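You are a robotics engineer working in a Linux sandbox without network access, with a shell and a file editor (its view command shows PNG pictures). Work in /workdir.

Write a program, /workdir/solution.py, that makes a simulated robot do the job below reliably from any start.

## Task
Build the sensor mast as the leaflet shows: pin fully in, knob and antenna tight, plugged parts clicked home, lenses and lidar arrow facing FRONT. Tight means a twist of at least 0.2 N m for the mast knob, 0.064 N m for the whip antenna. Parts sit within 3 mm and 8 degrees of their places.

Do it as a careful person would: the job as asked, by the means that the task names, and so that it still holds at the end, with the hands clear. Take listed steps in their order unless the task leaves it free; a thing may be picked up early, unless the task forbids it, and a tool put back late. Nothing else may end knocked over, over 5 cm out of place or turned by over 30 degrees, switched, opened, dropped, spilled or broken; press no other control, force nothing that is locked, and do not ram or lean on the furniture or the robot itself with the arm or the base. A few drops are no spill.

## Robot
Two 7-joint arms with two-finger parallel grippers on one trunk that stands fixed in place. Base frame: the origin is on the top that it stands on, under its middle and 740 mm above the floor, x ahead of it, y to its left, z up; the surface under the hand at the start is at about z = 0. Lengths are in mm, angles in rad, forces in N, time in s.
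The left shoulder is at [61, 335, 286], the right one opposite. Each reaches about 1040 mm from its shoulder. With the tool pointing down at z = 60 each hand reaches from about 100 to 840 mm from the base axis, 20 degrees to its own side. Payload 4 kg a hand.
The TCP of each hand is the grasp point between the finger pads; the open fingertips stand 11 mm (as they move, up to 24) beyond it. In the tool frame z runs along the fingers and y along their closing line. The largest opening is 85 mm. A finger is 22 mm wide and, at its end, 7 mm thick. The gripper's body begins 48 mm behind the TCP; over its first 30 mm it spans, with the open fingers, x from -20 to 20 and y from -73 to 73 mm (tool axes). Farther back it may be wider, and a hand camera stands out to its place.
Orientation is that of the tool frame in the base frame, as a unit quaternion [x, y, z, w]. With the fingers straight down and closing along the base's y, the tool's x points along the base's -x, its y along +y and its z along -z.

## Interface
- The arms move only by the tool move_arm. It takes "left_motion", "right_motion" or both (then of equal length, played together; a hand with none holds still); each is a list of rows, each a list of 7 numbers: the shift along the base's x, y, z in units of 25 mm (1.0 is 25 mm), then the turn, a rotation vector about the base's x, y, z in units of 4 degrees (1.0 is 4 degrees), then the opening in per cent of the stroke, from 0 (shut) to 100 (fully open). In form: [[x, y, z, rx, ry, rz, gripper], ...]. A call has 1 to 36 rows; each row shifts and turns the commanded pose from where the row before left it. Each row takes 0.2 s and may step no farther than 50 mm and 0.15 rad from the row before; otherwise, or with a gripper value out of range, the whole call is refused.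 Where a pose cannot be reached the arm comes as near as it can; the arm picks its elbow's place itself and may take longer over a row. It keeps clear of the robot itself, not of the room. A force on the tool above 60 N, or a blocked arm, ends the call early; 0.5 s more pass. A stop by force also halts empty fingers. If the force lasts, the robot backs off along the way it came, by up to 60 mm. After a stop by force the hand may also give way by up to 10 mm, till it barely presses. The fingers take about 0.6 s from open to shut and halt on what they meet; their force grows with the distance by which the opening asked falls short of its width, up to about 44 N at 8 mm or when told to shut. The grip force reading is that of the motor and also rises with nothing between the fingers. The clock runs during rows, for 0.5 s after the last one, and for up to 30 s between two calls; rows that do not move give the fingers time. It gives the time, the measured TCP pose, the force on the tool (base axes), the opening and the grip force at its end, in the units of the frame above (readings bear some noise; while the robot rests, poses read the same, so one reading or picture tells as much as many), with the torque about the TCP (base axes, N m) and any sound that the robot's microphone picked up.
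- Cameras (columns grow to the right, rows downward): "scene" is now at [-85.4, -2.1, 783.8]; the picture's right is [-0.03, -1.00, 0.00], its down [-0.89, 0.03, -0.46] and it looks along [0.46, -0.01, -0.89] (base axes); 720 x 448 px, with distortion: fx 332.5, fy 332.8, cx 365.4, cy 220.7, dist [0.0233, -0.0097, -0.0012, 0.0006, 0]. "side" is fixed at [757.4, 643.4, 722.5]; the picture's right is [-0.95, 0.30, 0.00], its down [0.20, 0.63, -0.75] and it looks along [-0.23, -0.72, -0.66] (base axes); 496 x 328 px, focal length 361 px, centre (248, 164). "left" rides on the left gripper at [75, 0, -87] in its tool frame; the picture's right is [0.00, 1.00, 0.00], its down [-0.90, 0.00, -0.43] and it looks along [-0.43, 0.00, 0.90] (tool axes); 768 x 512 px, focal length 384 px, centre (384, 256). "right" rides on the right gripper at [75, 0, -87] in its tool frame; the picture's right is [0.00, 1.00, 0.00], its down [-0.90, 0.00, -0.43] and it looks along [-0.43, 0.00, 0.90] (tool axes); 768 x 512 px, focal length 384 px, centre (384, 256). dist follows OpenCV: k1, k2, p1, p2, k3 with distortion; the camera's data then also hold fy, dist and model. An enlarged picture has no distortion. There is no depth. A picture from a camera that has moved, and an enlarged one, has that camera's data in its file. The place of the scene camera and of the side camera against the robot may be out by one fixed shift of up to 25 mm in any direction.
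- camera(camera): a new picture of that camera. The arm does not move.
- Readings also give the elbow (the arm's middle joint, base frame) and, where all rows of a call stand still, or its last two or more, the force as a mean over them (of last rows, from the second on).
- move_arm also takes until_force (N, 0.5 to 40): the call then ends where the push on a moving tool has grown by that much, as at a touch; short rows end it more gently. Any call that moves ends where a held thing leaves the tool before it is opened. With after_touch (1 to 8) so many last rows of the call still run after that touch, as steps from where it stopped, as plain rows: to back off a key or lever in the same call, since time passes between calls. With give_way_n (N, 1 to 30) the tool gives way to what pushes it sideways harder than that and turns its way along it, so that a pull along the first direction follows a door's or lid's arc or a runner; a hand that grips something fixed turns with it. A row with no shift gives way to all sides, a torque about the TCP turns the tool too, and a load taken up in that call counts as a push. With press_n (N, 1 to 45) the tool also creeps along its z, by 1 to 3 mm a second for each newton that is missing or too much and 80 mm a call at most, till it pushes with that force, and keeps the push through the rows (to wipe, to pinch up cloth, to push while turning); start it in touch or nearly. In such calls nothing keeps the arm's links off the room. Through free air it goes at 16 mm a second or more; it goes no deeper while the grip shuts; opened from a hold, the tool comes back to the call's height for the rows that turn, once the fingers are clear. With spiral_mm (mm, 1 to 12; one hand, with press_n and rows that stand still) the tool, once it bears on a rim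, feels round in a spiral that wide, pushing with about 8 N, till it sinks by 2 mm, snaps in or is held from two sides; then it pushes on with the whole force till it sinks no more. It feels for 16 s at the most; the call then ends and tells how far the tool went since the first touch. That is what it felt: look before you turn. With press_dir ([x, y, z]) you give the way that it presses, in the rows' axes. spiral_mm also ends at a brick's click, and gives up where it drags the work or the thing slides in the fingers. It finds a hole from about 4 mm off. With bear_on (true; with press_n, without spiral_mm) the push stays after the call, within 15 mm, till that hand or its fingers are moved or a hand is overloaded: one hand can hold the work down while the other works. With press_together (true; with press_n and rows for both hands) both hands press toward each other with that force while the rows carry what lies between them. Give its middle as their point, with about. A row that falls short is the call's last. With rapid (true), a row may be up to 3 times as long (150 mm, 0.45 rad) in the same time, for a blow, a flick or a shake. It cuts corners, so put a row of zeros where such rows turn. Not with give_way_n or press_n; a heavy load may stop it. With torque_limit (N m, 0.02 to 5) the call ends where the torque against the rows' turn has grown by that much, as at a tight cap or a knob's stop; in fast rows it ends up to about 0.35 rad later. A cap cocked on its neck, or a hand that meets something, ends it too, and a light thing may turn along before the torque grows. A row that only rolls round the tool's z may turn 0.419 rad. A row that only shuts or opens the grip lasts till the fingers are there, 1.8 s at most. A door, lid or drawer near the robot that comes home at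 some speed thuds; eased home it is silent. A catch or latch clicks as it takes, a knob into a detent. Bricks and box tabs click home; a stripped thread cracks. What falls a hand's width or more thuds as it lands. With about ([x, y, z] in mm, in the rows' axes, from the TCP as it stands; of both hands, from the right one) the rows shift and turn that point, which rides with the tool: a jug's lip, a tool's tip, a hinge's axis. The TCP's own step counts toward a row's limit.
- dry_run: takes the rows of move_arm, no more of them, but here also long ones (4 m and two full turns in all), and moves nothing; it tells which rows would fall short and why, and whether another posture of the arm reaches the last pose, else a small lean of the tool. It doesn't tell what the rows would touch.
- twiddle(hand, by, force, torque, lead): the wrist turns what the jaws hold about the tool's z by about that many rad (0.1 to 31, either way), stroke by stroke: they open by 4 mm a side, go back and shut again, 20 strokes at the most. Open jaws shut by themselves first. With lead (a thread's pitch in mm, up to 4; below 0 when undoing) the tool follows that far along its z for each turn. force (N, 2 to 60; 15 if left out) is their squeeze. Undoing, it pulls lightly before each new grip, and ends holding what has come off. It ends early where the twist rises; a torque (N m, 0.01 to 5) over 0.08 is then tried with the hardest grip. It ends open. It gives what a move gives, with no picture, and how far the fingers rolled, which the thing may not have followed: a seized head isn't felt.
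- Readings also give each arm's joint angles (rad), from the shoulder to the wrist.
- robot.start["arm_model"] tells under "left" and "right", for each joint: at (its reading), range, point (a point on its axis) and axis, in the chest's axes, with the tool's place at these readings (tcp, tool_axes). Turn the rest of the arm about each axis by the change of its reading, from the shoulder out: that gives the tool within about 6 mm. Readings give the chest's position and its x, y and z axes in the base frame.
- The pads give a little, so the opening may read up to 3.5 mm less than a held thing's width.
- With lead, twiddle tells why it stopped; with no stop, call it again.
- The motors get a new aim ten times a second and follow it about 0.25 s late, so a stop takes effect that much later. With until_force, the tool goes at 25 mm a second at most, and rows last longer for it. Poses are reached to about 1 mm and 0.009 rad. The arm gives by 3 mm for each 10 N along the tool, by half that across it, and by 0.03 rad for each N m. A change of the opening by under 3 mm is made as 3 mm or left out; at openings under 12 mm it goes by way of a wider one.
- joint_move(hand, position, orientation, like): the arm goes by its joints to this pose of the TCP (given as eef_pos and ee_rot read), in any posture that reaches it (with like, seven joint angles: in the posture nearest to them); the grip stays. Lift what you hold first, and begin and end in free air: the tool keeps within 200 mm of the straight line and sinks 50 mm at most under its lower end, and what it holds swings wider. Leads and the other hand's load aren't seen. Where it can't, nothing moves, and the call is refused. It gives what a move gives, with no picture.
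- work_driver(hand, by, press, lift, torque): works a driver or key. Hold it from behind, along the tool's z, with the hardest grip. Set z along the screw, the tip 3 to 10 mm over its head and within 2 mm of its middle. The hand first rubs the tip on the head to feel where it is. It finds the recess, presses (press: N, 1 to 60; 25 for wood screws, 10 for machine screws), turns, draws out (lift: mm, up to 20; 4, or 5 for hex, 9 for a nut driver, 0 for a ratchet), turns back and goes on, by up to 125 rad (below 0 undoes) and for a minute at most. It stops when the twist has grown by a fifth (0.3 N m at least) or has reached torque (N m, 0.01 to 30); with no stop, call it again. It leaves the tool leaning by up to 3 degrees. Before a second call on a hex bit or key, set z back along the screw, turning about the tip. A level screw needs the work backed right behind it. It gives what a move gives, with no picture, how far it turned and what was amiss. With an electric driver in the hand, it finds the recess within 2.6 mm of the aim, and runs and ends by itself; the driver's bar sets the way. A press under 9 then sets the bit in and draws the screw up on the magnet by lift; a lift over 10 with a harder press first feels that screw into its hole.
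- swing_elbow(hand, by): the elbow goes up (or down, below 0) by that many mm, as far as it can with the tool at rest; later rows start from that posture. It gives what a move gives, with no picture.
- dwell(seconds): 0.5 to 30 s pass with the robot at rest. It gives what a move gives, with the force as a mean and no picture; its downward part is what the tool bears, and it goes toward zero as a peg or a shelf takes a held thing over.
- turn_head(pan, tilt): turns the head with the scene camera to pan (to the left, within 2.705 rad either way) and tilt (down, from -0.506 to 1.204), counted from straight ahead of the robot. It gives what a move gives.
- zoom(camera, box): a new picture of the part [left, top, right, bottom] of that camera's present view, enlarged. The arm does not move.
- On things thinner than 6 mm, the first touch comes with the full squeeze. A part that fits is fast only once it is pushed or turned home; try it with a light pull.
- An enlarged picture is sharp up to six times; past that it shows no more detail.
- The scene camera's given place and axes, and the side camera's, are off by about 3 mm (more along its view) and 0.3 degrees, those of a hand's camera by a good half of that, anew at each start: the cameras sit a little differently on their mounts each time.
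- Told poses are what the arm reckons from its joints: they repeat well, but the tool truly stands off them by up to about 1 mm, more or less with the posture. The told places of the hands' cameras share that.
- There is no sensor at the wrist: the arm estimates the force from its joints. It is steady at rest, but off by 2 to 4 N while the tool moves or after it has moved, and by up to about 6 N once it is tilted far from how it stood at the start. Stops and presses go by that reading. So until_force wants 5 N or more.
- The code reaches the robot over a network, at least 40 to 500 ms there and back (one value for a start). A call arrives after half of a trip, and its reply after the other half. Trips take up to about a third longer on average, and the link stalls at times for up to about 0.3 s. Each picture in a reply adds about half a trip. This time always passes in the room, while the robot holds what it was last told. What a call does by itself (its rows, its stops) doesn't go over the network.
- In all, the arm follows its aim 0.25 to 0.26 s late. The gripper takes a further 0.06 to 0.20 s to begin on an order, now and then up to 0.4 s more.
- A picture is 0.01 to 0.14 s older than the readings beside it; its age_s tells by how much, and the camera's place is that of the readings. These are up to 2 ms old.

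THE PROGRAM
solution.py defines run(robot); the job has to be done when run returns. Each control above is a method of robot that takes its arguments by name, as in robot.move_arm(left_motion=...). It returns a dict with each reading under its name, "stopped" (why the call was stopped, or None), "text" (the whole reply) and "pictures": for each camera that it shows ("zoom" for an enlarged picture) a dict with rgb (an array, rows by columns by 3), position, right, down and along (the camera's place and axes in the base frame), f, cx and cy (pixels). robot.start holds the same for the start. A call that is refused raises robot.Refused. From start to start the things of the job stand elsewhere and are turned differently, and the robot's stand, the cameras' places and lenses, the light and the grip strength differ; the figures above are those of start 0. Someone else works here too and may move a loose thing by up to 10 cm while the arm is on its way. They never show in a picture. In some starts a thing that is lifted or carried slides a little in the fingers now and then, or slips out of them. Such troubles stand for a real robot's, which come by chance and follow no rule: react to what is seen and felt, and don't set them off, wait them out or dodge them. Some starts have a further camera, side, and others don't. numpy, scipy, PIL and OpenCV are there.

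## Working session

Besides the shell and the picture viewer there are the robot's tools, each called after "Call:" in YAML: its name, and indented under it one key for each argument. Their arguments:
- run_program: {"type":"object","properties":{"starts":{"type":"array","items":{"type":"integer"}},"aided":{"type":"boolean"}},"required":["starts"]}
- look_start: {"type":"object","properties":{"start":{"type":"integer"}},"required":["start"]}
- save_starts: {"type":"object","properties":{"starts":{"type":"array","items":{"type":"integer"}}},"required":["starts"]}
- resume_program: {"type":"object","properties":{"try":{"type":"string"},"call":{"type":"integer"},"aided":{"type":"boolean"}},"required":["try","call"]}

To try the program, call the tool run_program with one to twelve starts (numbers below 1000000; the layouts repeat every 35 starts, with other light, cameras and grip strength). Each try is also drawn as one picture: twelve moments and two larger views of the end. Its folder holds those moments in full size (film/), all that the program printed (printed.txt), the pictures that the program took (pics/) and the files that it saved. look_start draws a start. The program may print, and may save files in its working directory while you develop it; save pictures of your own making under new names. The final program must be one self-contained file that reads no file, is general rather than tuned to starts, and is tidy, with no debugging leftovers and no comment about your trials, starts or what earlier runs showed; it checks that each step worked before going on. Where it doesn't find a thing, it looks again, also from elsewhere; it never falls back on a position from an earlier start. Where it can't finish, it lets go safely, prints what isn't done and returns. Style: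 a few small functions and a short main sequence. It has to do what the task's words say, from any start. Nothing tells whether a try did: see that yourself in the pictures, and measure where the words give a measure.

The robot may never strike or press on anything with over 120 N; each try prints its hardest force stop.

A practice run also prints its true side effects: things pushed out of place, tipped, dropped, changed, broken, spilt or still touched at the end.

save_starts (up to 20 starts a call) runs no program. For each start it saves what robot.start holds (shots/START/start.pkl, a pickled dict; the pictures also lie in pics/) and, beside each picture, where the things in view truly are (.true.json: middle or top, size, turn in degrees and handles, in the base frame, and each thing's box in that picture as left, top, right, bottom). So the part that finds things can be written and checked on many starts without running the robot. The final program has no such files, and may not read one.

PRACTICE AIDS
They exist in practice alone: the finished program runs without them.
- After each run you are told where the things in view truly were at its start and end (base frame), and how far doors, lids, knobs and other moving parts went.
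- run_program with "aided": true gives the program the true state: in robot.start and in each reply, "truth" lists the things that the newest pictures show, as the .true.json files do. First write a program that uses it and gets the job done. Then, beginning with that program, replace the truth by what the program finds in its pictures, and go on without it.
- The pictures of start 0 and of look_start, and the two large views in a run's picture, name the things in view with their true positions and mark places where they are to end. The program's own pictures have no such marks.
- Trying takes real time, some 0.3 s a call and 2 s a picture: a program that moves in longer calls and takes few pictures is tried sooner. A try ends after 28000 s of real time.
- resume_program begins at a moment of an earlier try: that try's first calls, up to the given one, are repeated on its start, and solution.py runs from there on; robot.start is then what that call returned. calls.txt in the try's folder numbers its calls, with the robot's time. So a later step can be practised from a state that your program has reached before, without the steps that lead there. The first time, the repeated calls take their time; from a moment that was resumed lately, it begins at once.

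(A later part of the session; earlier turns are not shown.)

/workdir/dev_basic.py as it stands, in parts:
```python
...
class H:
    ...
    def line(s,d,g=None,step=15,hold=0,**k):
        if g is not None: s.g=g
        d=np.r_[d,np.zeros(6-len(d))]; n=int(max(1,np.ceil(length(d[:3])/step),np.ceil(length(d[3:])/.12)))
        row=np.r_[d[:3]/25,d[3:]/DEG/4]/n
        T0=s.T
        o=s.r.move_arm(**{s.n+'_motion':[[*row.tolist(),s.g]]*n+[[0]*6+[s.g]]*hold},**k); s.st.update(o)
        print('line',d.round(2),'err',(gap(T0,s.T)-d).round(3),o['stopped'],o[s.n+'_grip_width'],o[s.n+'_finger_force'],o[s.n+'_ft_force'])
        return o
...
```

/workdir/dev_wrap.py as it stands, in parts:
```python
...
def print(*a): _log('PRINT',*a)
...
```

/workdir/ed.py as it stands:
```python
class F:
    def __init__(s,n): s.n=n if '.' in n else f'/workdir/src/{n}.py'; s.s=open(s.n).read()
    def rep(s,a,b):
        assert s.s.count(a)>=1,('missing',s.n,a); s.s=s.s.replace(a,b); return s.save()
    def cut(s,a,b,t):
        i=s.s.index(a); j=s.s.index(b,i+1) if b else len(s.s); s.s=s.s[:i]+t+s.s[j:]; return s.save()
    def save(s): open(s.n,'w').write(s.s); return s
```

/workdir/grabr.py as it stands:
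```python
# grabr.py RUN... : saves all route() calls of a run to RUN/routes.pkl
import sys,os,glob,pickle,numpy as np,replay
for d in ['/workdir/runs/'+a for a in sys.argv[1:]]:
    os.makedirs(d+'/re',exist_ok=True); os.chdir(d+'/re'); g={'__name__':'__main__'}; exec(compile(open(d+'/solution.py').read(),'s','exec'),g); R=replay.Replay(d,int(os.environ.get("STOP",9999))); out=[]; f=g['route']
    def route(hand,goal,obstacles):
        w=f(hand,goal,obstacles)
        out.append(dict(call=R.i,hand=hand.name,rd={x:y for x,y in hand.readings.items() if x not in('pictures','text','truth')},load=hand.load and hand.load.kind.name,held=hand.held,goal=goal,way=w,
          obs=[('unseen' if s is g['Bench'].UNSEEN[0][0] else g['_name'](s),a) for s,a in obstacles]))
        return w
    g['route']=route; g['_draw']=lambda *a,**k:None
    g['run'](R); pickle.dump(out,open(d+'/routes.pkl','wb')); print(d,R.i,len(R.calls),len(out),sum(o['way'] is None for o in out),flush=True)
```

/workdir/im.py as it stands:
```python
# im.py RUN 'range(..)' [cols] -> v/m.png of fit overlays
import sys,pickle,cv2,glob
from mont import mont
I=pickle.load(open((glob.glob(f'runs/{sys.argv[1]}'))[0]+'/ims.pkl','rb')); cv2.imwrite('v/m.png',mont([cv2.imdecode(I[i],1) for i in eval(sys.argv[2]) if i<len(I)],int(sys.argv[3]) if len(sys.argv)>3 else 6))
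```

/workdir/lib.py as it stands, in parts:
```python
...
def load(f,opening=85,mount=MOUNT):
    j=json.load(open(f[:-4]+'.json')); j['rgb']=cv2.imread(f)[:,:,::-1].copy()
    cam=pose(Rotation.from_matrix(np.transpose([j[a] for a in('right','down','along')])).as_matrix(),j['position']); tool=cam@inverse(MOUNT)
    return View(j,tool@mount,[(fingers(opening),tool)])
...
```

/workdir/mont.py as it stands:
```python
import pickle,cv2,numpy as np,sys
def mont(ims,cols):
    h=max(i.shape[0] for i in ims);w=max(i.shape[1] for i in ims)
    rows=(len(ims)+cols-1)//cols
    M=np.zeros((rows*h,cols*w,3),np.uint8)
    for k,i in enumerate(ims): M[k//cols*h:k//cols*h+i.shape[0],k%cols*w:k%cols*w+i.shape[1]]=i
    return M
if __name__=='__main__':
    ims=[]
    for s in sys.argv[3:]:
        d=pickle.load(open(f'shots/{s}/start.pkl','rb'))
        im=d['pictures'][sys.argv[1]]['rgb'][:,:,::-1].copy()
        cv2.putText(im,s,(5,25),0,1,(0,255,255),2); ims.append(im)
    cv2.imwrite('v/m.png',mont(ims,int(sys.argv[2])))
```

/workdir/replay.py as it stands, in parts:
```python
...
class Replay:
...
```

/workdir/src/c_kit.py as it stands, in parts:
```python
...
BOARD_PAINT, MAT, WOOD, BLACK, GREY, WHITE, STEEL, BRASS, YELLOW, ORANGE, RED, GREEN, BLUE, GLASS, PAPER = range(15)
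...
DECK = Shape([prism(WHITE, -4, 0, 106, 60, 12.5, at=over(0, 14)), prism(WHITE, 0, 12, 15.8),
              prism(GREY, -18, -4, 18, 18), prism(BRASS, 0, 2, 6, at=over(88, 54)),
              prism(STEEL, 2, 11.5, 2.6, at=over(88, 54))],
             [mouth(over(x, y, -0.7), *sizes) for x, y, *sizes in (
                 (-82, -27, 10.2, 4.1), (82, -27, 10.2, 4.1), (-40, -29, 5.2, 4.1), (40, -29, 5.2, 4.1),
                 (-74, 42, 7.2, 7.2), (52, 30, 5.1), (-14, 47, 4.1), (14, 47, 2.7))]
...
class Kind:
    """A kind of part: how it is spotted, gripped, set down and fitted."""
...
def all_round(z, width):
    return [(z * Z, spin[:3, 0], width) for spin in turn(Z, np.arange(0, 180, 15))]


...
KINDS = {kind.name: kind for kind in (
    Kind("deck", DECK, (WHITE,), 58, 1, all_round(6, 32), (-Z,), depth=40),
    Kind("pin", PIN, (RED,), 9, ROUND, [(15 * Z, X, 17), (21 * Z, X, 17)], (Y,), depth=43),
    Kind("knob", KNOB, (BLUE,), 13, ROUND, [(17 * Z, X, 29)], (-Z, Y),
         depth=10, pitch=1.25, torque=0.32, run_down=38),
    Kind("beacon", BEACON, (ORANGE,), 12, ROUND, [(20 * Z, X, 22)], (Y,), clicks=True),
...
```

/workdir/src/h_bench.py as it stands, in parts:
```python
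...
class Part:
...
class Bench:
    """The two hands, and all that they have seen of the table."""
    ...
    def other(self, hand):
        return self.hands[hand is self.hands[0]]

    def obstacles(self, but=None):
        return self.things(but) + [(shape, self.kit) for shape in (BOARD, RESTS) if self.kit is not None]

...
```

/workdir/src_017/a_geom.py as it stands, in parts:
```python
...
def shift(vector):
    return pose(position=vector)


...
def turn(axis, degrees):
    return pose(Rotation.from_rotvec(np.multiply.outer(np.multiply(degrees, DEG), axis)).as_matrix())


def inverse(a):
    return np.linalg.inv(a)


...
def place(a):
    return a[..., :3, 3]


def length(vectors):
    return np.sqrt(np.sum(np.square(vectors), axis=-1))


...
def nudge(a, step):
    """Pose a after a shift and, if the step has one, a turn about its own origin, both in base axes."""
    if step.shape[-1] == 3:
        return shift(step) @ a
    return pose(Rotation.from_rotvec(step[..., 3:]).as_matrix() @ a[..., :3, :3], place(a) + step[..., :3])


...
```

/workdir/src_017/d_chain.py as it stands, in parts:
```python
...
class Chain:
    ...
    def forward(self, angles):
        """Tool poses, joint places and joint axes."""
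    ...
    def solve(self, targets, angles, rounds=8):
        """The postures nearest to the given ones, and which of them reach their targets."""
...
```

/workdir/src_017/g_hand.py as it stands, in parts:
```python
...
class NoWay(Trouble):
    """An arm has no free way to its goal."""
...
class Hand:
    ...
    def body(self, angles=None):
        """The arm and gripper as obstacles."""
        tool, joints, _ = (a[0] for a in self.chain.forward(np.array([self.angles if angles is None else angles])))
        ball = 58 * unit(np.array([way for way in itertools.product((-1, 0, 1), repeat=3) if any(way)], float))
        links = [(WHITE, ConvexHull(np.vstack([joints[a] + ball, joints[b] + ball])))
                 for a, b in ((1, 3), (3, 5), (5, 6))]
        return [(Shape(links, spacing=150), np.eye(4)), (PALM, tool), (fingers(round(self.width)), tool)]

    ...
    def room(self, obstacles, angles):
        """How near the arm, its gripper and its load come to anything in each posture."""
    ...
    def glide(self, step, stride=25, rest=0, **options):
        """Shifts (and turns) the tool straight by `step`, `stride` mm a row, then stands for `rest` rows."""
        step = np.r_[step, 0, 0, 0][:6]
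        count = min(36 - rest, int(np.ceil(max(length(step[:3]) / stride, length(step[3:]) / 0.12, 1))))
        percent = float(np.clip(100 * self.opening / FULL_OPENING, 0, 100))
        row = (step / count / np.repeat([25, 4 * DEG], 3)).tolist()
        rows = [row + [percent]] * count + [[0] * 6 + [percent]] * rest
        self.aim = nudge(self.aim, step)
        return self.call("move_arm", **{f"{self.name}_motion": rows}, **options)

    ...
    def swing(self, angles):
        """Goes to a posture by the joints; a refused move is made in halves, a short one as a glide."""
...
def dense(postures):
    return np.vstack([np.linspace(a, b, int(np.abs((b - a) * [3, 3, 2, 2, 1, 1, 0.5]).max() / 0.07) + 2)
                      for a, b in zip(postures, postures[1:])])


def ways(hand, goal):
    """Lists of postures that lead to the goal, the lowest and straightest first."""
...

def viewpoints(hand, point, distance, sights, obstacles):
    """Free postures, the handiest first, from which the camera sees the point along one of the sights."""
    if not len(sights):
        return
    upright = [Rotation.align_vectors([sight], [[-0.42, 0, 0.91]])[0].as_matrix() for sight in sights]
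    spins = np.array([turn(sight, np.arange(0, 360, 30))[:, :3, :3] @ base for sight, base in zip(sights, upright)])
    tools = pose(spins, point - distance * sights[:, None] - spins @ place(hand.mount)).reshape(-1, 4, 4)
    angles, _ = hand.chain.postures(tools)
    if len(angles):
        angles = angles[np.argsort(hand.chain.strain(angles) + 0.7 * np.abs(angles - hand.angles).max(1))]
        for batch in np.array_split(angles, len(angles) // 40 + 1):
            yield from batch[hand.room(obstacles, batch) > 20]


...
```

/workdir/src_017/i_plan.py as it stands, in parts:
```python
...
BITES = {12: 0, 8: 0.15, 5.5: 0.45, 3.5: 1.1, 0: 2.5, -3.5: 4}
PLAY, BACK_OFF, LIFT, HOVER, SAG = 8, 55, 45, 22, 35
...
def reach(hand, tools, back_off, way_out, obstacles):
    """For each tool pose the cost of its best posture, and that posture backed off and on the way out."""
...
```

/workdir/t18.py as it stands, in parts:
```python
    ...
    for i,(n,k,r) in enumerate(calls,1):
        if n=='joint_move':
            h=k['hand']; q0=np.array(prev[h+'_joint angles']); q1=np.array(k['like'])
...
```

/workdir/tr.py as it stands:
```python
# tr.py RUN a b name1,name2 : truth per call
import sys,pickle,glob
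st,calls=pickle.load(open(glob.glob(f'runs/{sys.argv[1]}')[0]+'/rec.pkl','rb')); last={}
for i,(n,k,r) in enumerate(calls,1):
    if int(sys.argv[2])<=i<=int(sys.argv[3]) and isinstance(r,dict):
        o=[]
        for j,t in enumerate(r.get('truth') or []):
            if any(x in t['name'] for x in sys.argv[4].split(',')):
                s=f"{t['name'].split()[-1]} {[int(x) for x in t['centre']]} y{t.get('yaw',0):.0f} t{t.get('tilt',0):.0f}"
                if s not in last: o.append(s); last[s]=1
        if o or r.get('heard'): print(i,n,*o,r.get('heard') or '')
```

```bash
cd /workdir; python3 - <<'E'
from ed import F
F('c_kit').rep("    pinches: list  # middle, closing line and width of each place where it can be held","    pinches: list  # middle, closing line, width and any extra cost of each place where it can be held").rep('''def all_round(z, width):
    return [(z * Z, spin[:3, 0], width) for spin in turn(Z, np.arange(0, 180, 15))]
''','''def all_round(z, width, crosswise=0):
    """Pinches all round a part; closing along its x costs `crosswise`."""
    return [(z * Z, line, width, crosswise * line[0] ** 2) for line in turn(Z, np.arange(0, 180, 15))[:, :3, 0]]
''').rep('''    Kind("deck", DECK, (WHITE,), 58, 1, all_round(6, 32), (-Z,), depth=40),''','''    Kind("deck", DECK, (WHITE,), 58, 1, all_round(6.5, 32, 8), (-Z,), depth=40),  # best closed along its rails''')
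F('i_plan').rep("for (middle, line, width), side in","for (middle, line, width, *extra), side in").rep("np.resize(list(BITES.values()), len(some))))","np.resize(list(BITES.values()), len(some)) + sum(extra)))")
E
cat > t19.py <<'E'
from lib import *
import lib,replay
def cases(pat='018_*'):
    for f in sorted(glob.glob(f'runs/{pat}/routes.pkl')):
        d=os.path.dirname(f); b=Bench(replay.Replay(d))
        for r in pickle.load(open(f,'rb')):
            h=b.hands[r['hand']=='left']; h.readings.update(r['rd']); b.other(h).load=None
            h.load=r['load'] and Part(KINDS[r['load']]); h.held=r['held']
            names=[n for n,a in r['obs'] if n not in('?','palm')]+['arm','palm','fingers']
            ob=[(Bench.UNSEEN[0][0] if n=='unseen' else getattr(lib,n.upper()),a) for n,a in r['obs'] if n not in('?','palm')]+b.other(h).body()
            yield d[5:],r,h,ob,names
if __name__=='__main__':
  for d,r,h,ob,names in cases():
    if r['way'] is None:
        Q=np.array([h.angles,r['goal']]); T=h.chain.forward(Q)[0]
        print(d,r['call'],h.name,r['load'],'unseen' in names,place(T).round(),h.room(ob,Q)); print(Q)
        t=time.time(); w=route(h,r['goal'],ob); print('   now',None if w is None else len(w),round(time.time()-t,1))
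E
OMP_NUM_THREADS=1 python3 t19.py
```

```text
018_start14 266 left None False [[381. 570. 430.]
 [249.  46. 102.]] [22.   18.14]
[[-0.63  0.21  0.02  1.22 -0.    1.71  0.12]
 [ 0.75  0.54 -0.7   2.17  0.92  0.85  1.43]]
   now None 4.4
018_start14 305 left lidar False [[266.  45. 100.]
 [372. -14. 178.]] [5.09 8.78]
[[ 1.18  0.63 -0.05  1.85  0.39  1.04  1.59]
 [ 0.52  0.45  0.02  1.89 -0.73  0.83 -1.26]]
   now None 3.3
018_start14 306 left lidar False [[265.  45. 137.]
 [538.  39. 134.]] [ 2.61 22.  ]
[[ 1.17  0.56 -0.07  1.82  0.37  1.15  1.63]
 [ 0.29  0.75  0.04  1.47 -0.66  1.03 -1.19]]
   now None 3.7
018_start14 306 left lidar False [[ 265.   45.  137.]
 [ 590. -159.  134.]] [ 2.61 22.  ]
[[ 1.17  0.56 -0.07  1.82  0.37  1.15  1.63]
 [ 0.83  0.86 -0.08  1.24  0.58  0.68  2.15]]
   now None 2.7
018_start14 306 left lidar False [[ 265.   45.  137.]
 [ 602. -152.  134.]] [ 2.61 22.  ]
[[ 1.17  0.56 -0.07  1.82  0.37  1.15  1.63]
 [ 0.52  1.07  0.02  0.78 -0.56  1.21 -1.64]]
   now None 3.4
018_start14 306 left lidar False [[265.  45. 137.]
 [544.  34. 134.]] [ 2.61 22.  ]
[[ 1.17  0.56 -0.07  1.82  0.37  1.15  1.63]
 [ 0.2   1.06 -0.4   0.88 -0.08  1.55 -0.96]]
   now None 4.0
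018_start14 306 left lidar False [[ 265.   45.  137.]
 [ 591. -167.  134.]] [ 2.61 22.  ]
[[ 1.17  0.56 -0.07  1.82  0.37  1.15  1.63]
 [ 1.05  1.17  0.37  0.56  0.19  1.36  1.67]]
   now None 3.4
018_start14 306 left lidar False [[265.  45. 137.]
 [530.  38. 134.]] [ 2.61 22.  ]
[[ 1.17  0.56 -0.07  1.82  0.37  1.15  1.63]
 [ 0.78  0.6   0.58  1.91 -1.26  0.68 -1.43]]
   now None 3.3
018_start6 155 right lidar False [[363. 132.  93.]
 [494. 144. 170.]] [7.08 9.09]
[[ 1.18  0.79 -0.    1.46  0.43  0.94 -1.06]
 [ 1.22  0.66  0.61  1.64 -0.78  0.5   0.57]]
   now None 3.0
018_start6 181 left lidar False [[365. 128.  92.]
 [499. 139. 169.]] [7.97 9.17]
[[ 0.42  0.58 -0.63  2.15  1.02  0.85  0.45]
 [ 0.77  0.77 -0.    1.42  0.6   1.4   0.8 ]]
   now None 3.1
018_start6 238 left None False [[381. 569. 430.]
 [ 45. 153.  60.]] [22. 22.]
[[-0.59  0.21  0.08  1.23 -0.01  1.7   0.14]
 [ 2.45  0.83 -0.11  2.31  0.67  0.93  2.91]]
   now None 6.9
018_start8 353 right lamp False [[252. 164.  86.]
 [230. 169.  80.]] [22. 22.]
[[ 0.82  0.8   0.01  1.71 -0.98  0.89 -0.85]
 [ 1.23  1.13 -0.85  1.63  1.52  1.65 -2.65]]
   now None 5.2
018_start8 354 right lamp False [[253. 164. 121.]
 [229. 169. 115.]] [22. 22.]
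[[ 0.83  0.74  0.02  1.7  -0.94  0.95 -0.93]
 [ 1.22  1.07 -0.88  1.63  1.49  1.68 -2.6 ]]
   now None 5.0
```

```bash
cd /workdir && python3 - <<'E'
from ed import F
F('g_hand').cut("def route(hand","def viewpoints",'''def way_to_rest(hand, angles, free):
    """Postures that lead out of a tight place to the arm's rest, found by short random steps."""
    dice, tree = np.random.default_rng(0), [angles[None]]
    for _ in range(300):
        way = tree[dice.integers(len(tree) * 2 // 3, len(tree))]
        step = dice.normal([8, 0, 25, 0, 0, 0], [30, 30, 20, 0.15, 0.15, 0.3]) * dice.uniform(0.3, 1.3)
        onward, reached = hand.chain.solve(nudge(hand.chain.forward(way[-1:])[0], step), way[-1:])
        if reached[0] and free([way[-1], onward[0]]):
            tree.append(np.vstack([way, onward]))
            if free([onward[0], hand.rest]):
                return np.vstack([tree[-1], np.linspace(onward[0], hand.rest, 5)[1:]])
    raise NoWay(f"no free way for the {hand.name} arm")


def route(hand, goal, obstacles):
    """Postures that lead to the goal; only near its ends may the way be as tight as they are."""
    ends = np.array([hand.angles, goal])
    places, rooms = place(hand.chain.forward(ends)[0]), hand.room(obstacles, ends)

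    def free(way):
        postures = dense(way)
        away = length(place(hand.chain.forward(postures)[0])[:, None] - places)
        return np.all(hand.room(obstacles, postures) > np.minimum((rooms - 2 + away / 20).min(1), 14))

    for way in filter(free, ways(hand, goal)):
        return way
    way = [*way_to_rest(hand, hand.angles, free), *way_to_rest(hand, goal, free)[-2::-1]]
    for first, posture in enumerate(way):
        del way[first + 1:next((n for n in range(len(way) - 1, first, -1) if free([posture, way[n]])), 0)]
    return way


def travel(hand, goal, obstacles):
    """Goes to a posture, in legs so short that the robot does not choose a path of its own for them."""
    for here, there in itertools.pairwise(route(hand, goal, obstacles)):
        for angles in np.linspace(here, there, int(np.abs(there - here)[:6].max() / 1.1) + 2)[1:]:
            if np.abs(angles - hand.angles).max() > 0.015:
                hand.swing(angles)


''')
F('t19.py').cut("if __name__",None,'''if __name__=='__main__':
  n=0; L=[]
  for d,r,h,ob,names in cases():
    t=time.time()
    try: w=np.array(route(h,r['goal'],ob))
    except NoWay: w=None
    t=time.time()-t
    if w is not None:
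        for a,b in itertools.pairwise(w):
            for p,q in itertools.pairwise(np.linspace(a,b,int(np.abs(b-a)[:6].max()/1.1)+2)):
                P=place(h.chain.forward(np.linspace(p,q,9))[0]); L.append((length(P-np.linspace(P[0],P[-1],9)).max(),P[[0,-1],2].min()-P[:,2].min()))
    if r['way'] is None or w is None or t>2 or len(w)!=len(r['way'])+1:
        P=place(h.chain.forward(dense(w))[0]) if w is not None else np.zeros((1,3))
        print(d,r['call'],h.name,r['load'],'was',r['way'] is not None and len(r['way']),'now',w is not None and len(w)-1,round(t,1),'top',P[:,2].max().round(),'len',length(np.diff(P,axis=0)).sum().round())
  print(len(L),np.percentile(L,[50,99,100],axis=0))
''')
E
python3 --version; OMP_NUM_THREADS=1 python3 t19.py
```

```text
Python 3.13.15
018_start14 266 left None was False now 2 4.4 top 430.0 len 835.0
018_start14 305 left lidar was False now 3 3.7 top 223.0 len 487.0
018_start14 306 left lidar was False now 3 3.8 top 364.0 len 1162.0
018_start14 306 left lidar was False now 3 3.1 top 430.0 len 1704.0
018_start14 306 left lidar was False now 3 3.7 top 430.0 len 1669.0
018_start14 306 left lidar was False now 3 4.3 top 373.0 len 1216.0
018_start14 306 left lidar was False now 3 3.9 top 430.0 len 1708.0
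018_start14 306 left lidar was False now 3 3.6 top 353.0 len 1082.0
018_start6 155 right lidar was False now 3 4.1 top 311.0 len 746.0
018_start6 181 left lidar was False now 4 3.3 top 310.0 len 831.0
018_start6 238 left None was False now False 12.7 top 0.0 len 0.0
018_start8 143 right None was 2 now 3 0.0 top 247.0 len 159.0
018_start8 284 left None was 1 now 2 0.0 top 146.0 len 159.0
018_start8 353 right lamp was False now 2 6.1 top 258.0 len 667.0
018_start8 354 right lamp was False now 2 5.4 top 291.0 len 663.0
381 [[ 16.11   0.  ]
 [170.05  19.57]
 [177.89  23.36]]
```

```bash
cd /workdir && python3 - <<'E'
from ed import F
F('g_hand').rep("[:6].max() / 1.1) + 2)","[:6].max()) + 2)").rep("np.abs(goal - start)[:6].max() / 1.0))","np.abs(goal - start)[:6].max()))").rep('''        return np.all(hand.room(obstacles, postures) > np.minimum((rooms - 2 + away / 20).min(1), 14))
''','''        wanted = (rooms - 2 + away / 20 + np.clip(-rooms, 0, away / 5)).min(1)
        return np.all(hand.room(obstacles, postures) > np.minimum(wanted, 14))
''').rep('''    def call(self, control''','''    def room_after(self, obstacles, steps):
        """The room after each of some shifts of the tool; none where it is out of reach."""
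        angles, reached = self.chain.solve(shift(steps) @ self.tool, np.tile(self.angles, (len(steps), 1)))
        return reached * self.room(obstacles, angles)

    def call(self, control''')
F('h_bench').cut("        if not other.parked:","    def face",'''        for mover, to in [(other, other.rest)] * (not other.parked) + [(hand, goal)]:
            clear_of = [thing for thing in more if mover.room([thing], mover.angles[None]) > 0]
            travel(mover, to, self.obstacles() + self.other(mover).body() + clear_of)

''')
F('j_job').cut("    angles, reached = hand.chain.solve(shift(offsets)","    hand.glide(offsets","    free = hand.room_after(bench.obstacles(), offsets) > 10\n").rep('''    hand.glide(SAG * Z, 5, until_force=15)
    hand.held = inverse(hand.tool) @ shift(-SAG * Z) @ hand.load_at
''','''    if hand.room_after(bench.obstacles(), [SAG * Z]) > 5:
        hand.glide(SAG * Z, 5, until_force=15)
        hand.held = inverse(hand.tool) @ shift(-SAG * Z) @ hand.load_at
''')
E
awk '/^PLAN lamp/{f=1} /^PLAN camera/{f=0} f' runs/018_start8/log.txt | grep "PLAN\|inspect\|PRINT\|sight_load.*n1 \|'until_force': [79]}" | sed 's/move_ //; s/{.until_force.: /uf/; s/ t[0-9]* / /; s/stopped ([a-z ]*): //' | cut -c1-130 | head -60
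```

```text
PLAN lamp cost 14.9 left ASIDE w 35.5 tilts 36 40 tip [0 -0 10] cpu 17.2
   fit103 sight_load lamp m0.41 n1 d [-1.1 -0.0 5.0] [-0.2 -4.0 0.1] mid [247.5 168.5 62.3] tilt [90]
  #276 l [0.1 -0.5 -29.4] uf9} p [247.5 151.3 54.9] F [-0 2 -0] w 35.7  
  #277 l [0.0 0.0 -20.0] uf7} p [247.6 151.0 46.2] F [0 2 1] w 35.7 stopped in row 10 (left hand): touch 
   fit106 inspect lamp m0.81 n1 d [0.7 -4.7 2.7] [-89.5 -0.6 0.7] mid [248.2 161.3 25.0] tilt [90]
PLAN lamp cost 7.7 left ASIDE w 35.5 tilts 40 50 tip [-2 -3 10] cpu 3.3
   fit110 sight_load lamp m0.56 n1 d [0.7 -0.2 4.7] [0.1 5.9 -0.6] mid [738.8 209.4 62.2] tilt [90]
  #295 l [-0.5 0.8 -32.4] uf9} p [724.5 224.3 46.9] F [0 2 2] w 35.7  
  #296 l [0.0 0.0 -20.0] uf7} p [724.7 224.2 38.3] F [1 3 4] w 35.7 stopped in row 11 (left hand): touch 
   fit113 inspect lamp m0.54 n1 d [1.3 -0.8 -2.3] [69.2 69.0 0.0] mid [737.0 212.2 20.3] tilt [90]
PLAN lamp cost 13.4 left ASIDE w 35.5 tilts 43 40 tip [3 -2 10] cpu 16.6
   fit117 sight_load lamp m0.55 n1 d [-0.7 -0.0 1.0] [0.1 -5.7 -0.6] mid [247.8 169.2 65.2] tilt [90]
  #314 l [1.1 -1.3 -33.0] uf9} p [258.9 158.0 49.1] F [-0 2 1] w 35.7  
  #315 l [0.0 0.0 -20.0] uf7} p [259.4 157.5 40.7] F [-0 3 0] w 35.7 stopped in row 10 (left hand): touch 
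   fit120 inspect lamp m0.43 n1 d [2.4 -1.6 1.4] [-5.9 -6.4 1.4] mid [250.0 167.7 26.7] tilt [90]
PLAN lamp cost 9.3 right ASIDE w 35.5 tilts 2 10 tip [7 -1 10] cpu 7.0
   fit124 sight_load lamp m0.66 n1 d [-1.5 -0.2 2.2] [-0.2 -10.7 0.3] mid [248.3 168.7 65.0] tilt [90]
  #338 r [1.5 -1.2 -30.2] uf9} p [244.5 172.0 54.2] F [0 -1 2] w 35.7  
  #339 r [0.0 0.0 -20.0] uf7} p [244.8 172.5 44.2] F [0 -1 3] w 35.7 stopped in row 11 (right hand): touch 
   fit127 inspect lamp m0.89 n1 d [-0.1 0.5 0.3] [63.7 63.5 0.3] mid [245.1 172.2 22.7] tilt [90]
PLAN lamp cost 14.3 right ASIDE w 35.5 tilts 40 50 tip [2 -3 10] cpu 19.6
PRINT lamp: no free way for the right arm
  #357 r [-0.0 0.0 -68.0] uf9} p [260.0 156.5 45.9] F [0 -1 3] w 35.7  
  #358 r [0.0 0.0 -20.0] uf7} p [260.3 156.3 34.1] F [0 -1 3] w 35.7 stopped in row 12 (right hand): touch 
   fit138 inspect lamp m0.72 n1 d [-0.0 1.1 19.5] [173.2 -41.7 5.9] mid [859.4 389.7 17.2] tilt [180]
PLAN lamp cost 11.9 left ASIDE w 22.0 tilts 50 40 tip [0 0 17] cpu 15.5
   fit142 sight_load lamp m0.76 n1 d [1.1 -0.1 -1.1] [0.0 0.3 -0.1] mid [498.4 301.0 70.0] tilt [90]
  #385 l [-0.0 -0.1 -33.3] uf9} p [504.0 306.4 52.1] F [-2 2 2] w 22.0  
  #386 l [0.0 0.0 -20.0] uf7} p [504.1 306.1 39.5] F [-1 2 2] w 22.0 stopped in row 13 (left hand): touch 
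   fit145 inspect lamp m0.70 n1 d [-0.0 0.2 -1.4] [-1.6 -1.8 0.1] mid [497.9 300.3 22.6] tilt [90]
PLAN lamp cost 7.0 left ASIDE w 35.5 tilts 12 10 tip [-1 4 10] cpu 4.6
   fit149 sight_load lamp m0.73 n1 d [-0.9 -0.0 2.5] [0.3 -0.6 0.0] mid [739.5 210.3 67.8] tilt [90]
  #404 l [-0.9 0.8 -31.1] uf9} p [734.7 214.3 54.9] F [-0 2 2] w 35.7  
  #405 l [0.0 0.0 -20.0] uf7} p [735.2 214.4 41.3] F [-1 2 2] w 35.7 stopped in row 14 (left hand): touch 
   fit152 inspect lamp m0.65 n1 d [-1.2 1.6 -0.4] [0.1 0.0 -0.1] mid [737.3 212.9 22.8] tilt [90]
PLAN lamp cost 3.4 left  w 22.0 tilts 40 49 tip [0 0 17] cpu 1.2
   fit157 sight_load lamp m0.64 n1 d [-5.6 -0.2 0.2] [0.1 -8.1 1.6] mid [460.1 220.0 153.7] tilt [7]
  #425 l [-0.0 0.3 -14.0] uf9} p [459.5 241.7 151.1] F [-1 2 6] w 22.0  
  #437 l [0.1 1.8 -14.4] uf9} p [460.0 223.1 175.6] F [-1 3 2] w 0.0  
   fit163 inspect lamp m0.77 n1 d [1.7 1.1 4.9] [-3.8 -4.9 -1.8] mid [248.7 170.8 22.4] tilt [90]
PLAN lamp cost 13.1 left ASIDE w 25.0 tilts 20 20 tip [5 -2 19] cpu 17.0
   fit167 sight_load lamp m0.74 n1 d [0.0 -0.1 -0.2] [0.0 0.4 0.0] mid [498.0 300.6 67.3] tilt [91]
  #459 l [-0.0 -0.2 -33.0] uf9} p [497.7 299.6 52.1] F [-2 2 3] w 24.9  
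  #460 l [0.0 0.0 -20.0] uf7} p [498.0 300.1 40.0] F [-2 3 4] w 24.9 stopped in row 12 (left hand): touch 
   fit170 inspect lamp m0.50 n1 d [-1.6 -0.9 -4.2] [-6.2 9.0 -0.2] mid [496.7 299.9 20.2] tilt [79]
PLAN lamp cost 12.8 left ASIDE w 35.5 tilts 49 40 tip [-4 -5 10] cpu 15.7
PRINT lamp: the fingers did not close on it as planned
   fit181 inspect lamp m0.81 n1 d [-1.0 -0.8 0.7] [-6.1 -1.4 -0.1] mid [502.3 300.3 21.2] tilt [90]
PLAN lamp cost 10.7 left ASIDE w 35.5 tilts 40 50 tip [0 0 10] cpu 3.5
   fit185 sight_load lamp m0.74 n1 d [-1.0 0.0 -1.3] [0.3 1.2 -0.9] mid [479.6 301.3 70.9] tilt [90]
  #502 l [0.7 -0.5 -32.3] uf9} p [469.5 312.9 49.7] F [-1 1 2] w 35.7  
  #503 l [0.0 0.0 -20.0] uf7} p [469.1 312.9 35.2] F [0 1 4] w 35.7 stopped in row 14 (left hand): touch 
   fit188 inspect lamp m0.68 n1 d [-2.0 0.1 1.6] [-0.7 -0.8 -0.3] mid [478.7 301.1 24.1] tilt [90]
PLAN lamp cost 4.1 left  w 22.0 tilts 40 49 tip [0 0 17] cpu 0.6
   fit193 sight_load lamp m0.58 n1 d [-5.7 -0.2 -1.7] [-0.0 -8.2 0.7] mid [541.0 218.9 154.7] tilt [7]
  #522 l [-0.1 0.3 -14.0] uf9} p [541.3 241.9 148.5] F [-1 3 8] w 22.0  
   fit198 inspect camera m0.37 n1 d [-9.8 -17.5 19.5] [-82.5 37.6 0.5] mid [751.4 350.2 34.8] tilt [90]
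   fit214 inspect camera m0.70 n1 d [-2.2 -1.1 2.0] [-1.1 0.9 -0.2] mid [753.1 354.6 30.7] tilt [0]
```

```bash
cd /workdir && python3 tr.py 018_start8 260 345 lamp | tr '\n' ';' | sed 's/move_arm //g; s/joint_move //g; s/lamp //g'; python3 im.py 018_start8 '[106,107,110,113,114,117,120,121,170,171,198,199]' 6; cat src/f_sight.py | sed -n '/^def resting\|^def rests\|^def recognise\|^def lies/,$p' | head -70
```

```text
260 [860, 389, 18] y75 t180 [333, 377, 15] y77 t60 ;270 [333, 376, 15] y78 t60 ;271 [333, 377, 61] y78 t60 ;272 [292, 299, 62] y18 t58 ;273 [262, 234, 62] y-38 t68 ;274 [248, 166, 64] y-90 t90 ;276 [248, 167, 35] y-90 t89 ;277 [248, 167, 26] y-90 t89 ;278 [249, 160, 24] y-90 t86 ;279 [248, 160, 24] y-89 t90 ;289 [249, 160, 24] y-89 t90 ;290 [249, 160, 68] y-89 t90 ;291 [249, 160, 229] y-89 t90 ;292 [477, 175, 227] y-42 t59 ;293 [739, 209, 64] y-64 t90 ;294 zoom [739, 209, 64] y-71 t90 ;295 [738, 210, 31] y-67 t90 ;296 [739, 210, 22] y-71 t90 ;297 [738, 210, 22] y-57 t90 ;308 [738, 210, 22] y39 t89 ;309 [738, 210, 68] y37 t90 ;310 [488, 183, 323] y-30 t69 ;311 [267, 166, 316] y-46 t92 ;312 [250, 168, 65] y-45 t90 ;313 zoom [250, 167, 66] y-45 t90 ;314 [251, 166, 33] y-45 t90 ;315 [251, 166, 25] y-45 t90 ;316 [252, 165, 24] y-45 t90 ;334 [251, 164, 24] y-45 t90 ;335 [252, 165, 69] y-45 t90 ;336 [248, 171, 64] y135 t89 ;338 [246, 172, 34] y135 t90 ;339 [246, 172, 24] y135 t90 ;340 [246, 173, 24] y135 t90 ;def recognise(kind, rough, views):
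    """The pose of a part in close views, and the share of its edges that they bear out."""
    shape, heart = kind.shape, shift(kind.heart)
    resting = guesses(kind, place(rough @ heart), views)
    tumbled = product(shift(place(resting[0] @ heart)), LEANS, turn(Z, np.arange(0, 360 / kind.twins, 20)))
    tumbled = search(shape, tumbled @ inverse(heart), views, np.repeat([shape.radius / 8, 0.15], 3), kind.twins)
    at, _ = best_fit(shape, [rough, *resting[:4], *tumbled[:4]], views)
    flips = at @ heart @ pose(Rotation.create_group("O").as_matrix()) @ inverse(heart)
    flips = search(shape, flips, views, np.repeat([shape.radius / 8, 0], 3), kind.twins, 160)
    at, match = settle(shape, *best_fit(shape, [at, *flips[:6]], views), views)
    return at @ turn(Z, 90 * (shape is MAST and cross_hole(at, views) < 0)), match


def find_standing(shape, views, pitch):
    """The likeliest poses of a large thing that stands upright somewhere on the table."""
    places = shift(grid(np.arange(50, 900, pitch), np.arange(-600, 600, pitch)))
    poses = product(places, turn(Z, np.arange(0, 360, 20)))
    return search(shape, poses, views, [pitch / 3, pitch / 3, 0, 0, 0, 0.1], effort=200)


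def find_again(shape, at, views, reach):
    """The pose of a level thing that may have been pushed some way."""
    span = np.arange(-120, 121, 20)
    poses = product(at, shift(grid(span, span)), turn(Z, [-20, 0, 20]))
    rough = search(shape, poses, views, [7, 7, 0, 0, 0, 0.1], effort=100)[0]
    return best_fit(shape, [at, rough], views, reach=reach, doubt=ON_TABLE)[0]
```

View /workdir/v/m.png

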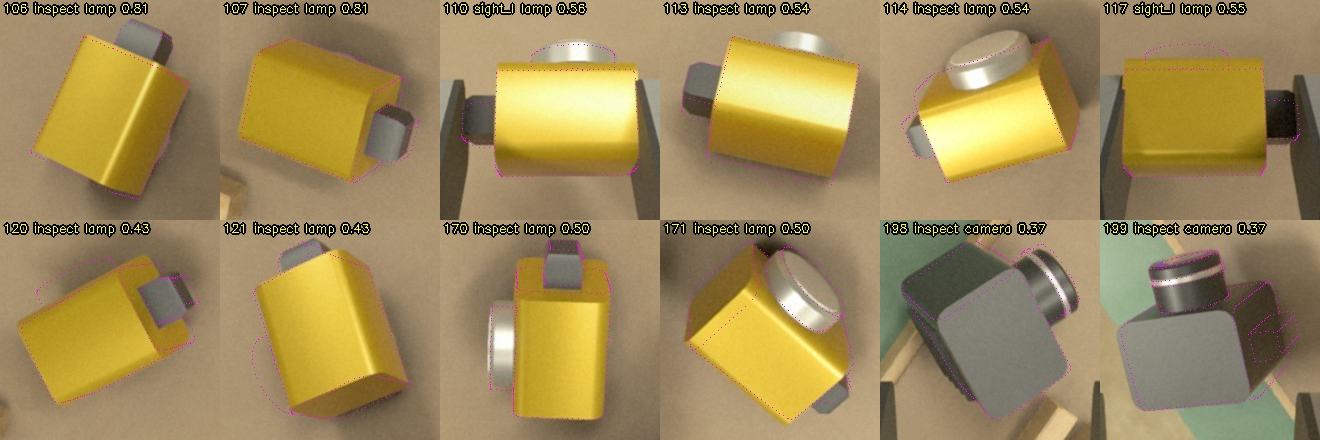

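```bash
cd /workdir && export OMP_NUM_THREADS=1 OPENBLAS_NUM_THREADS=1; (nohup python3 grab.py 018_start8; nohup python3 grab.py '018_*') > g1.out 2>&1 &
cd /workdir; sleep 2; (OMP_NUM_THREADS=1 OPENBLAS_NUM_THREADS=1 nohup python3 grab.py '018_*' > g2.out 2>&1 &) ; cat src/e_fit.py; sed -n '/^def guesses/,/^def recognise/p' src/f_sight.py; for d in runs/018_*; do echo -n "${d#runs/018_} "; grep " inspect " $d/log.txt | awk '{printf "%s%s ", substr($3,1,2), substr($4,4,2)}'; echo; done
```

```text
# ------------------------------------------------------------------ fitting shapes to pictures

# Each paint as normal spreads of log(red / green), log(green / blue) and log(green): means, then widths.
PAINTS = {
    BOARD_PAINT: [(0.2, 0.32, 4.95, 0.035, 0.045, 0.18), (0.22, 0.33, 4.7, 0.04, 0.055, 0.28)],
    MAT: [(-0.2, 0.27, 5.0, 0.045, 0.045, 0.18), (-0.19, 0.28, 4.75, 0.055, 0.055, 0.28)],
    WOOD: [(0.22, 0.4, 5.1, 0.05, 0.06, 0.3)],
    BLACK: [(0.05, 0.1, 4.35, 0.04, 0.045, 0.25), (0.08, 0.2, 3.8, 0.1, 0.11, 0.22)],
    GREY: [(0.02, 0.08, 4.75, 0.035, 0.04, 0.22), (0.07, 0.14, 4.4, 0.07, 0.07, 0.3)],
    WHITE: [(0.04, 0.11, 5.42, 0.03, 0.045, 0.12), (0.05, 0.12, 5.25, 0.03, 0.045, 0.16)],
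    STEEL: [(0.06, 0.13, 5.15, 0.05, 0.07, 0.28), (0.17, 0.28, 4.8, 0.08, 0.1, 0.3)],
    BRASS: [(0.38, 0.75, 4.4, 0.08, 0.15, 0.3), (0.17, 0.45, 5.15, 0.07, 0.17, 0.25)],
    YELLOW: [(0.24, 1.3, 4.95, 0.08, 0.3, 0.32), (0.08, 0.65, 5.45, 0.07, 0.35, 0.13)],
    ORANGE: [(0.64, 1.5, 4.7, 0.07, 0.4, 0.28), (0.48, 0.7, 4.9, 0.1, 0.25, 0.25)],
    RED: [(1.05, 0.17, 4.25, 0.24, 0.07, 0.36)],
    GREEN: [(-0.76, 0.61, 4.85, 0.09, 0.06, 0.32), (-0.48, 0.47, 5.15, 0.12, 0.07, 0.18)],
    BLUE: [(-0.26, -0.27, 4.75, 0.09, 0.1, 0.36)],
    GLASS: [(-0.25, -0.42, 4.1, 0.09, 0.18, 0.3), (-0.12, -0.1, 4.2, 0.09, 0.12, 0.35)],
    PAPER: [(0.05, 0.12, 5.25, 0.03, 0.045, 0.18), (0.04, 0.11, 4.7, 0.06, 0.06, 0.4)]}


class View:
    """A picture, the pose of its camera and the things (shape, pose) that may stand in its way."""

    def __init__(self, picture, camera, screens=(), hand=None):
        self.rgb, self.focal, self.hand = picture["rgb"], picture["f"], hand
        self.centre = np.array([picture["cx"], picture["cy"]]) - 0.5
        self.camera, self.screens = camera, list(screens)
        self.logs = cv2.GaussianBlur(np.log(self.rgb + np.float32(12)), (0, 0), 1.1)
        self.reset()

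    def reset(self, known=()):
        """Frees every second pixel for searches, but for those of the screens and of known things."""
        self.free = np.pad(np.ones_like(self.rgb[2:-2:2, 2:-2:2, 0]), 1)
        for shape, at in [*self.screens, *known]:
            self.blank(shape, at)

    @cached_property
    def slopes(self):
        across, down = (cv2.Sobel(self.logs, -1, *order) / 8 for order in ((1, 0), (0, 1)))
        return np.dstack([(across * across).sum(2), (across * down).sum(2), (down * down).sum(2)])

    @cached_property
    def likeness(self):
        """For each paint and every second pixel: from -1 (looks like the table) to 1 (looks like that paint)."""
        red, green, blue = np.moveaxis(self.logs[::2, ::2], 2, 0)
        colour = np.stack([red - green, green - blue, green])
        chance = np.array([np.mean([np.exp(-0.5 * np.square((colour - spread[:3]) / spread[3:]).sum(0))
                                    / spread[3:].prod() for spread in np.float32(PAINTS[paint])[..., None, None]], 0)
                           for paint in sorted(PAINTS)])
        rest = np.tensordot([0.5, 0.35, 0.15], chance[:3], 1) + 0.03 * chance[3:].max(0) + 0.02
        return np.float32(np.clip(np.log(chance / rest + 1e-9) / 3, -1, 1))

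    def blank(self, shape, at):
        """Leaves the pixels of a known thing out of all further searches."""
        for _, hull in shape.solids:
            outline = cv2.convexHull(np.int32(self.project(carry(at, hull.points)) / 2 + 0.5))
            cv2.fillConvexPoly(self.free, outline, 0)
            cv2.polylines(self.free, [outline], True, 0, int(2.5 * self.scale(place(at))) + 1)

    def pixels(self, points, poses=np.eye(4)[None]):
        """Where the points fall in `free`, as flat indices, when each of the poses carries them."""
        lens = np.c_[np.diag([self.focal, self.focal, 0])[:, :2], [*self.centre + 1, 2], np.zeros(3)]
        chains = np.swapaxes(lens @ inverse(self.camera) @ poses, 0, 1).astype(np.float32, order="C")
        across, down, depth = chains @ np.float32(np.c_[points, np.ones(len(points))].T)
        depth, (rows, columns) = np.maximum(depth, 1), self.free.shape
        return np.int32(np.clip(down / depth, 0, rows - 1)) * columns + np.int32(np.clip(across / depth, 0, columns - 1))

    def project(self, points):
        local = (points - place(self.camera)) @ self.camera[:3, :3]
        return local[..., :2] / np.maximum(local[..., 2:], 1) * self.focal + self.centre

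    def scale(self, point):
        """Pixels for each mm at a point."""
        return self.focal / max((point - place(self.camera)) @ self.camera[:3, 2], 30)

    def sees(self, points):
        seen = between(self.project(points), 3, np.array(self.rgb.shape[1::-1]) - 4)
        for shape, at in self.screens:
            back = inverse(at)
            eye, local = place(back @ self.camera), carry(back, points)
            near = seen & (length(np.cross(unit(local - eye), shape.middle - eye)) < shape.radius)
            if near.any():
                seen[near] = ~shape.hides(eye, local[near]) & (shape.distance(local[near], 1) > -1)
        return seen


def sample(image, pixels):
    return cv2.remap(image, pixels.astype(np.float32), None, cv2.INTER_LINEAR)


def edge_pull(shape, at, view, reach):
    """How the picture's edges within about `reach` mm pull on a shape: the normal equations for a
    step of its pose, and how well each of its visible edge points is matched."""
    points, along = shape.edges_seen(place(inverse(at) @ view.camera))
    points, along = carry(at, points), along @ at[:3, :3].T
    seen = view.sees(points)
    if seen.sum() < 8:
        return np.zeros((6, 6)), np.zeros(6), np.zeros(1)
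    points, along, scale = points[seen], along[seen], view.scale(points[seen].mean(0))
    pixels = view.project(points)
    normal = unit(view.project(points + 0.1 * along) - pixels)[:, ::-1] * [1, -1]
    spread = max(reach * scale, 1.0)
    offsets = np.arange(-int(2.5 * spread) - 2, int(2.5 * spread) + 3)
    xx, xy, yy = np.moveaxis(sample(view.slopes, pixels[:, None] + normal[:, None] * offsets[:, None]), 2, 0)
    energy = xx * normal[:, :1] ** 2 + 2 * xy * normal[:, :1] * normal[:, 1:] + yy * normal[:, 1:] ** 2
    slope = np.sqrt(np.maximum(4 * energy - 3 * (xx + yy), 0))
    before, peak, after = slope[:, :-2], slope[:, 1:-1], slope[:, 2:]
    where = offsets[1:-1] + np.clip((after - before) / np.maximum(4 * peak - 2 * before - 2 * after, 1e-9), -1, 1)
    weight = ((peak > before) & (peak >= after)) * peak ** 3 / (peak ** 3 + 0.022 ** 3)
    weight = weight * np.exp(-0.5 * (where / spread) ** 2)
    total = weight.sum(1)
    miss = (weight * where).sum(1) / (total + 1e-9) / scale
    pull = np.stack([np.sum((view.project(points + 0.1 * axis) - pixels) * normal, 1) for axis in (X, Y, Z)], 1)
    jac = np.c_[pull, np.cross(points - place(at), pull)] * 10 / scale
    trust = total / (total + 0.15) / (0.3 + reach) ** 2
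    return jac.T @ (jac * trust[:, None]), jac.T @ (trust * miss), weight.max(1)


def adjust(shape, at, views, links, doubt, reach):
    """Finds unknowns of the given doubt that bring the shape onto the edges of all views; each view's
    link turns the unknowns into a step of the pose. Gives them and how well each edge point matches."""
    unknowns, prior = np.zeros(len(doubt)), np.diag(1 / np.square(doubt))
    for now in [*np.geomspace(reach, 0.25, int(4 * np.log2(reach / 0.25)) + 2), 0.25]:
        pulls = [edge_pull(shape, nudge(at, link @ unknowns), view, now) for view, link in zip(views, links)]
        matrix = prior + sum(link.T @ pull[0] @ link for pull, link in zip(pulls, links))
        vector = sum(link.T @ pull[1] for pull, link in zip(pulls, links)) - prior @ unknowns
        unknowns += np.linalg.solve(matrix, vector)
    return unknowns, np.concatenate([pull[2] for pull in pulls])


def fit(shape, at, views, reach=2.0, doubt=(5, 5, 5, 0.2, 0.2, 0.2), axes=np.eye(3)):
    """Refines a pose whose doubt is given along `axes`; each further view may itself be a little off."""
    links = [np.c_[np.kron(np.eye(2), axes), np.kron(own[1:], np.eye(6, 3))] for own in np.eye(len(views))]
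    unknowns, matches = adjust(shape, at, views, links, np.r_[doubt, [0.4] * 3 * (len(views) - 1)], reach)
    return nudge(at, np.mean(links, 0) @ unknowns), matches


def guesses(kind, spot, views, effort=300):
    """The poses in which a part may rest on a level top at the spot."""
    poses = product(turn(Z, np.arange(0, 360, 15)), kind.shape.lies)
    poses[:, :3, 3] += (spot - place(poses @ shift(kind.heart))) * [1, 1, 0] + (storey(spot[2]) + 8) * Z
    return search(kind.shape, poses, views, [*[kind.shape.radius / 8] * 3, 0, 0, 0.15], kind.twins, effort)


def evidence(shape, at, views):
    """How well the views bear a pose out, by its paints, by its edges and by bare table around it."""
    total, count = 0, 0.7
    for view in views:
        seen = view.free.take(view.pixels(shape.rough.skin, at[None])).mean()
        explained, whole = paint_score(shape, at[None], [view])[:, 0]
        total, count = total + explained / whole + 2 * seen * (edge_pull(shape, at, view, 1.5)[2].mean() - 0.3), count + seen
    return total / count


def locate(kind, views, kit, ruled_out, upstairs):
    """The rough pose of the likeliest part of a kind in views of the whole table, or None."""
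    found = [(1, kit @ MAST_STAND)] if kind.shape is MAST else []
    heights = [*kind.heights, *[kind.heights[0] + DECK_TOP - BOARD_TOP] * upstairs]
    for clearness, spot in spots(kind, views, kit, heights)[:4 + len(ruled_out)]:
        near = [view for view in views if view.free.take(view.pixels(spot[None]))]
        if near:
            found.append((clearness, best_fit(kind.shape, guesses(kind, spot, near, 100)[:2], near)[0]))
    merits = [2 * clearness + evidence(kind.shape, at, views) - sum(length(place(at) - point) < 40 for point in ruled_out)
              for clearness, at in found]
    return found[np.argmax(merits)][1] if max(merits, default=0) > 0.7 else None


def recognise(kind, rough, views):
start0 ma63 pi67 de79 kn70 an80 li79 be80 re81 la81 la71 la77 ca55 ca83 ca66 ca78 
start10 ma63 pi66 pi62 de78 kn68 an79 li79 li78 be72 be74 be77 re84 la77 la71 ca82 ca70 ca54 ca71 ca70 ca73 
start12 ma68 pi68 de79 kn65 an82 li83 be78 re87 la81 la78 la82 ca81 ca75 
start14 ma65 pi67 de82 de77 kn55 kn64 kn66 kn67 an82 li84 li80 li54 li54 li54 li54 
start3 ma62 pi66 de79 kn71 an83 li81 be71 re86 la74 la79 la78 ca73 ca73 
start5 ma61 pi70 de83 de81 kn66 kn64 an82 li80 be80 be75 re85 la80 la78 la75 la72 la68 ca76 ca75 
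start6 ma66 pi73 de82 kn66 an71 li76 li81 li83 be74 be77 re74 la73 la81 la79 la81 la75 la84 ca50 ca69 ca77 ca71 ca76 ca77 
start7 ma66 ma23 ma57 pi62 de79 de72 kn68 an82 li82 be83 re87 la81 la74 la71 ca74 ca70 
start8 ma65 pi67 de81 kn68 an80 li82 be72 be77 re81 la60 la81 la54 la43 la89 la72 la70 la65 la77 la50 la81 la68 ca37 ca70 ca73 
start9 ma61 pi64 de84 kn70 kn70 an80 li76 be73 re85 la76 la75 la80 ca76 ca71 
```

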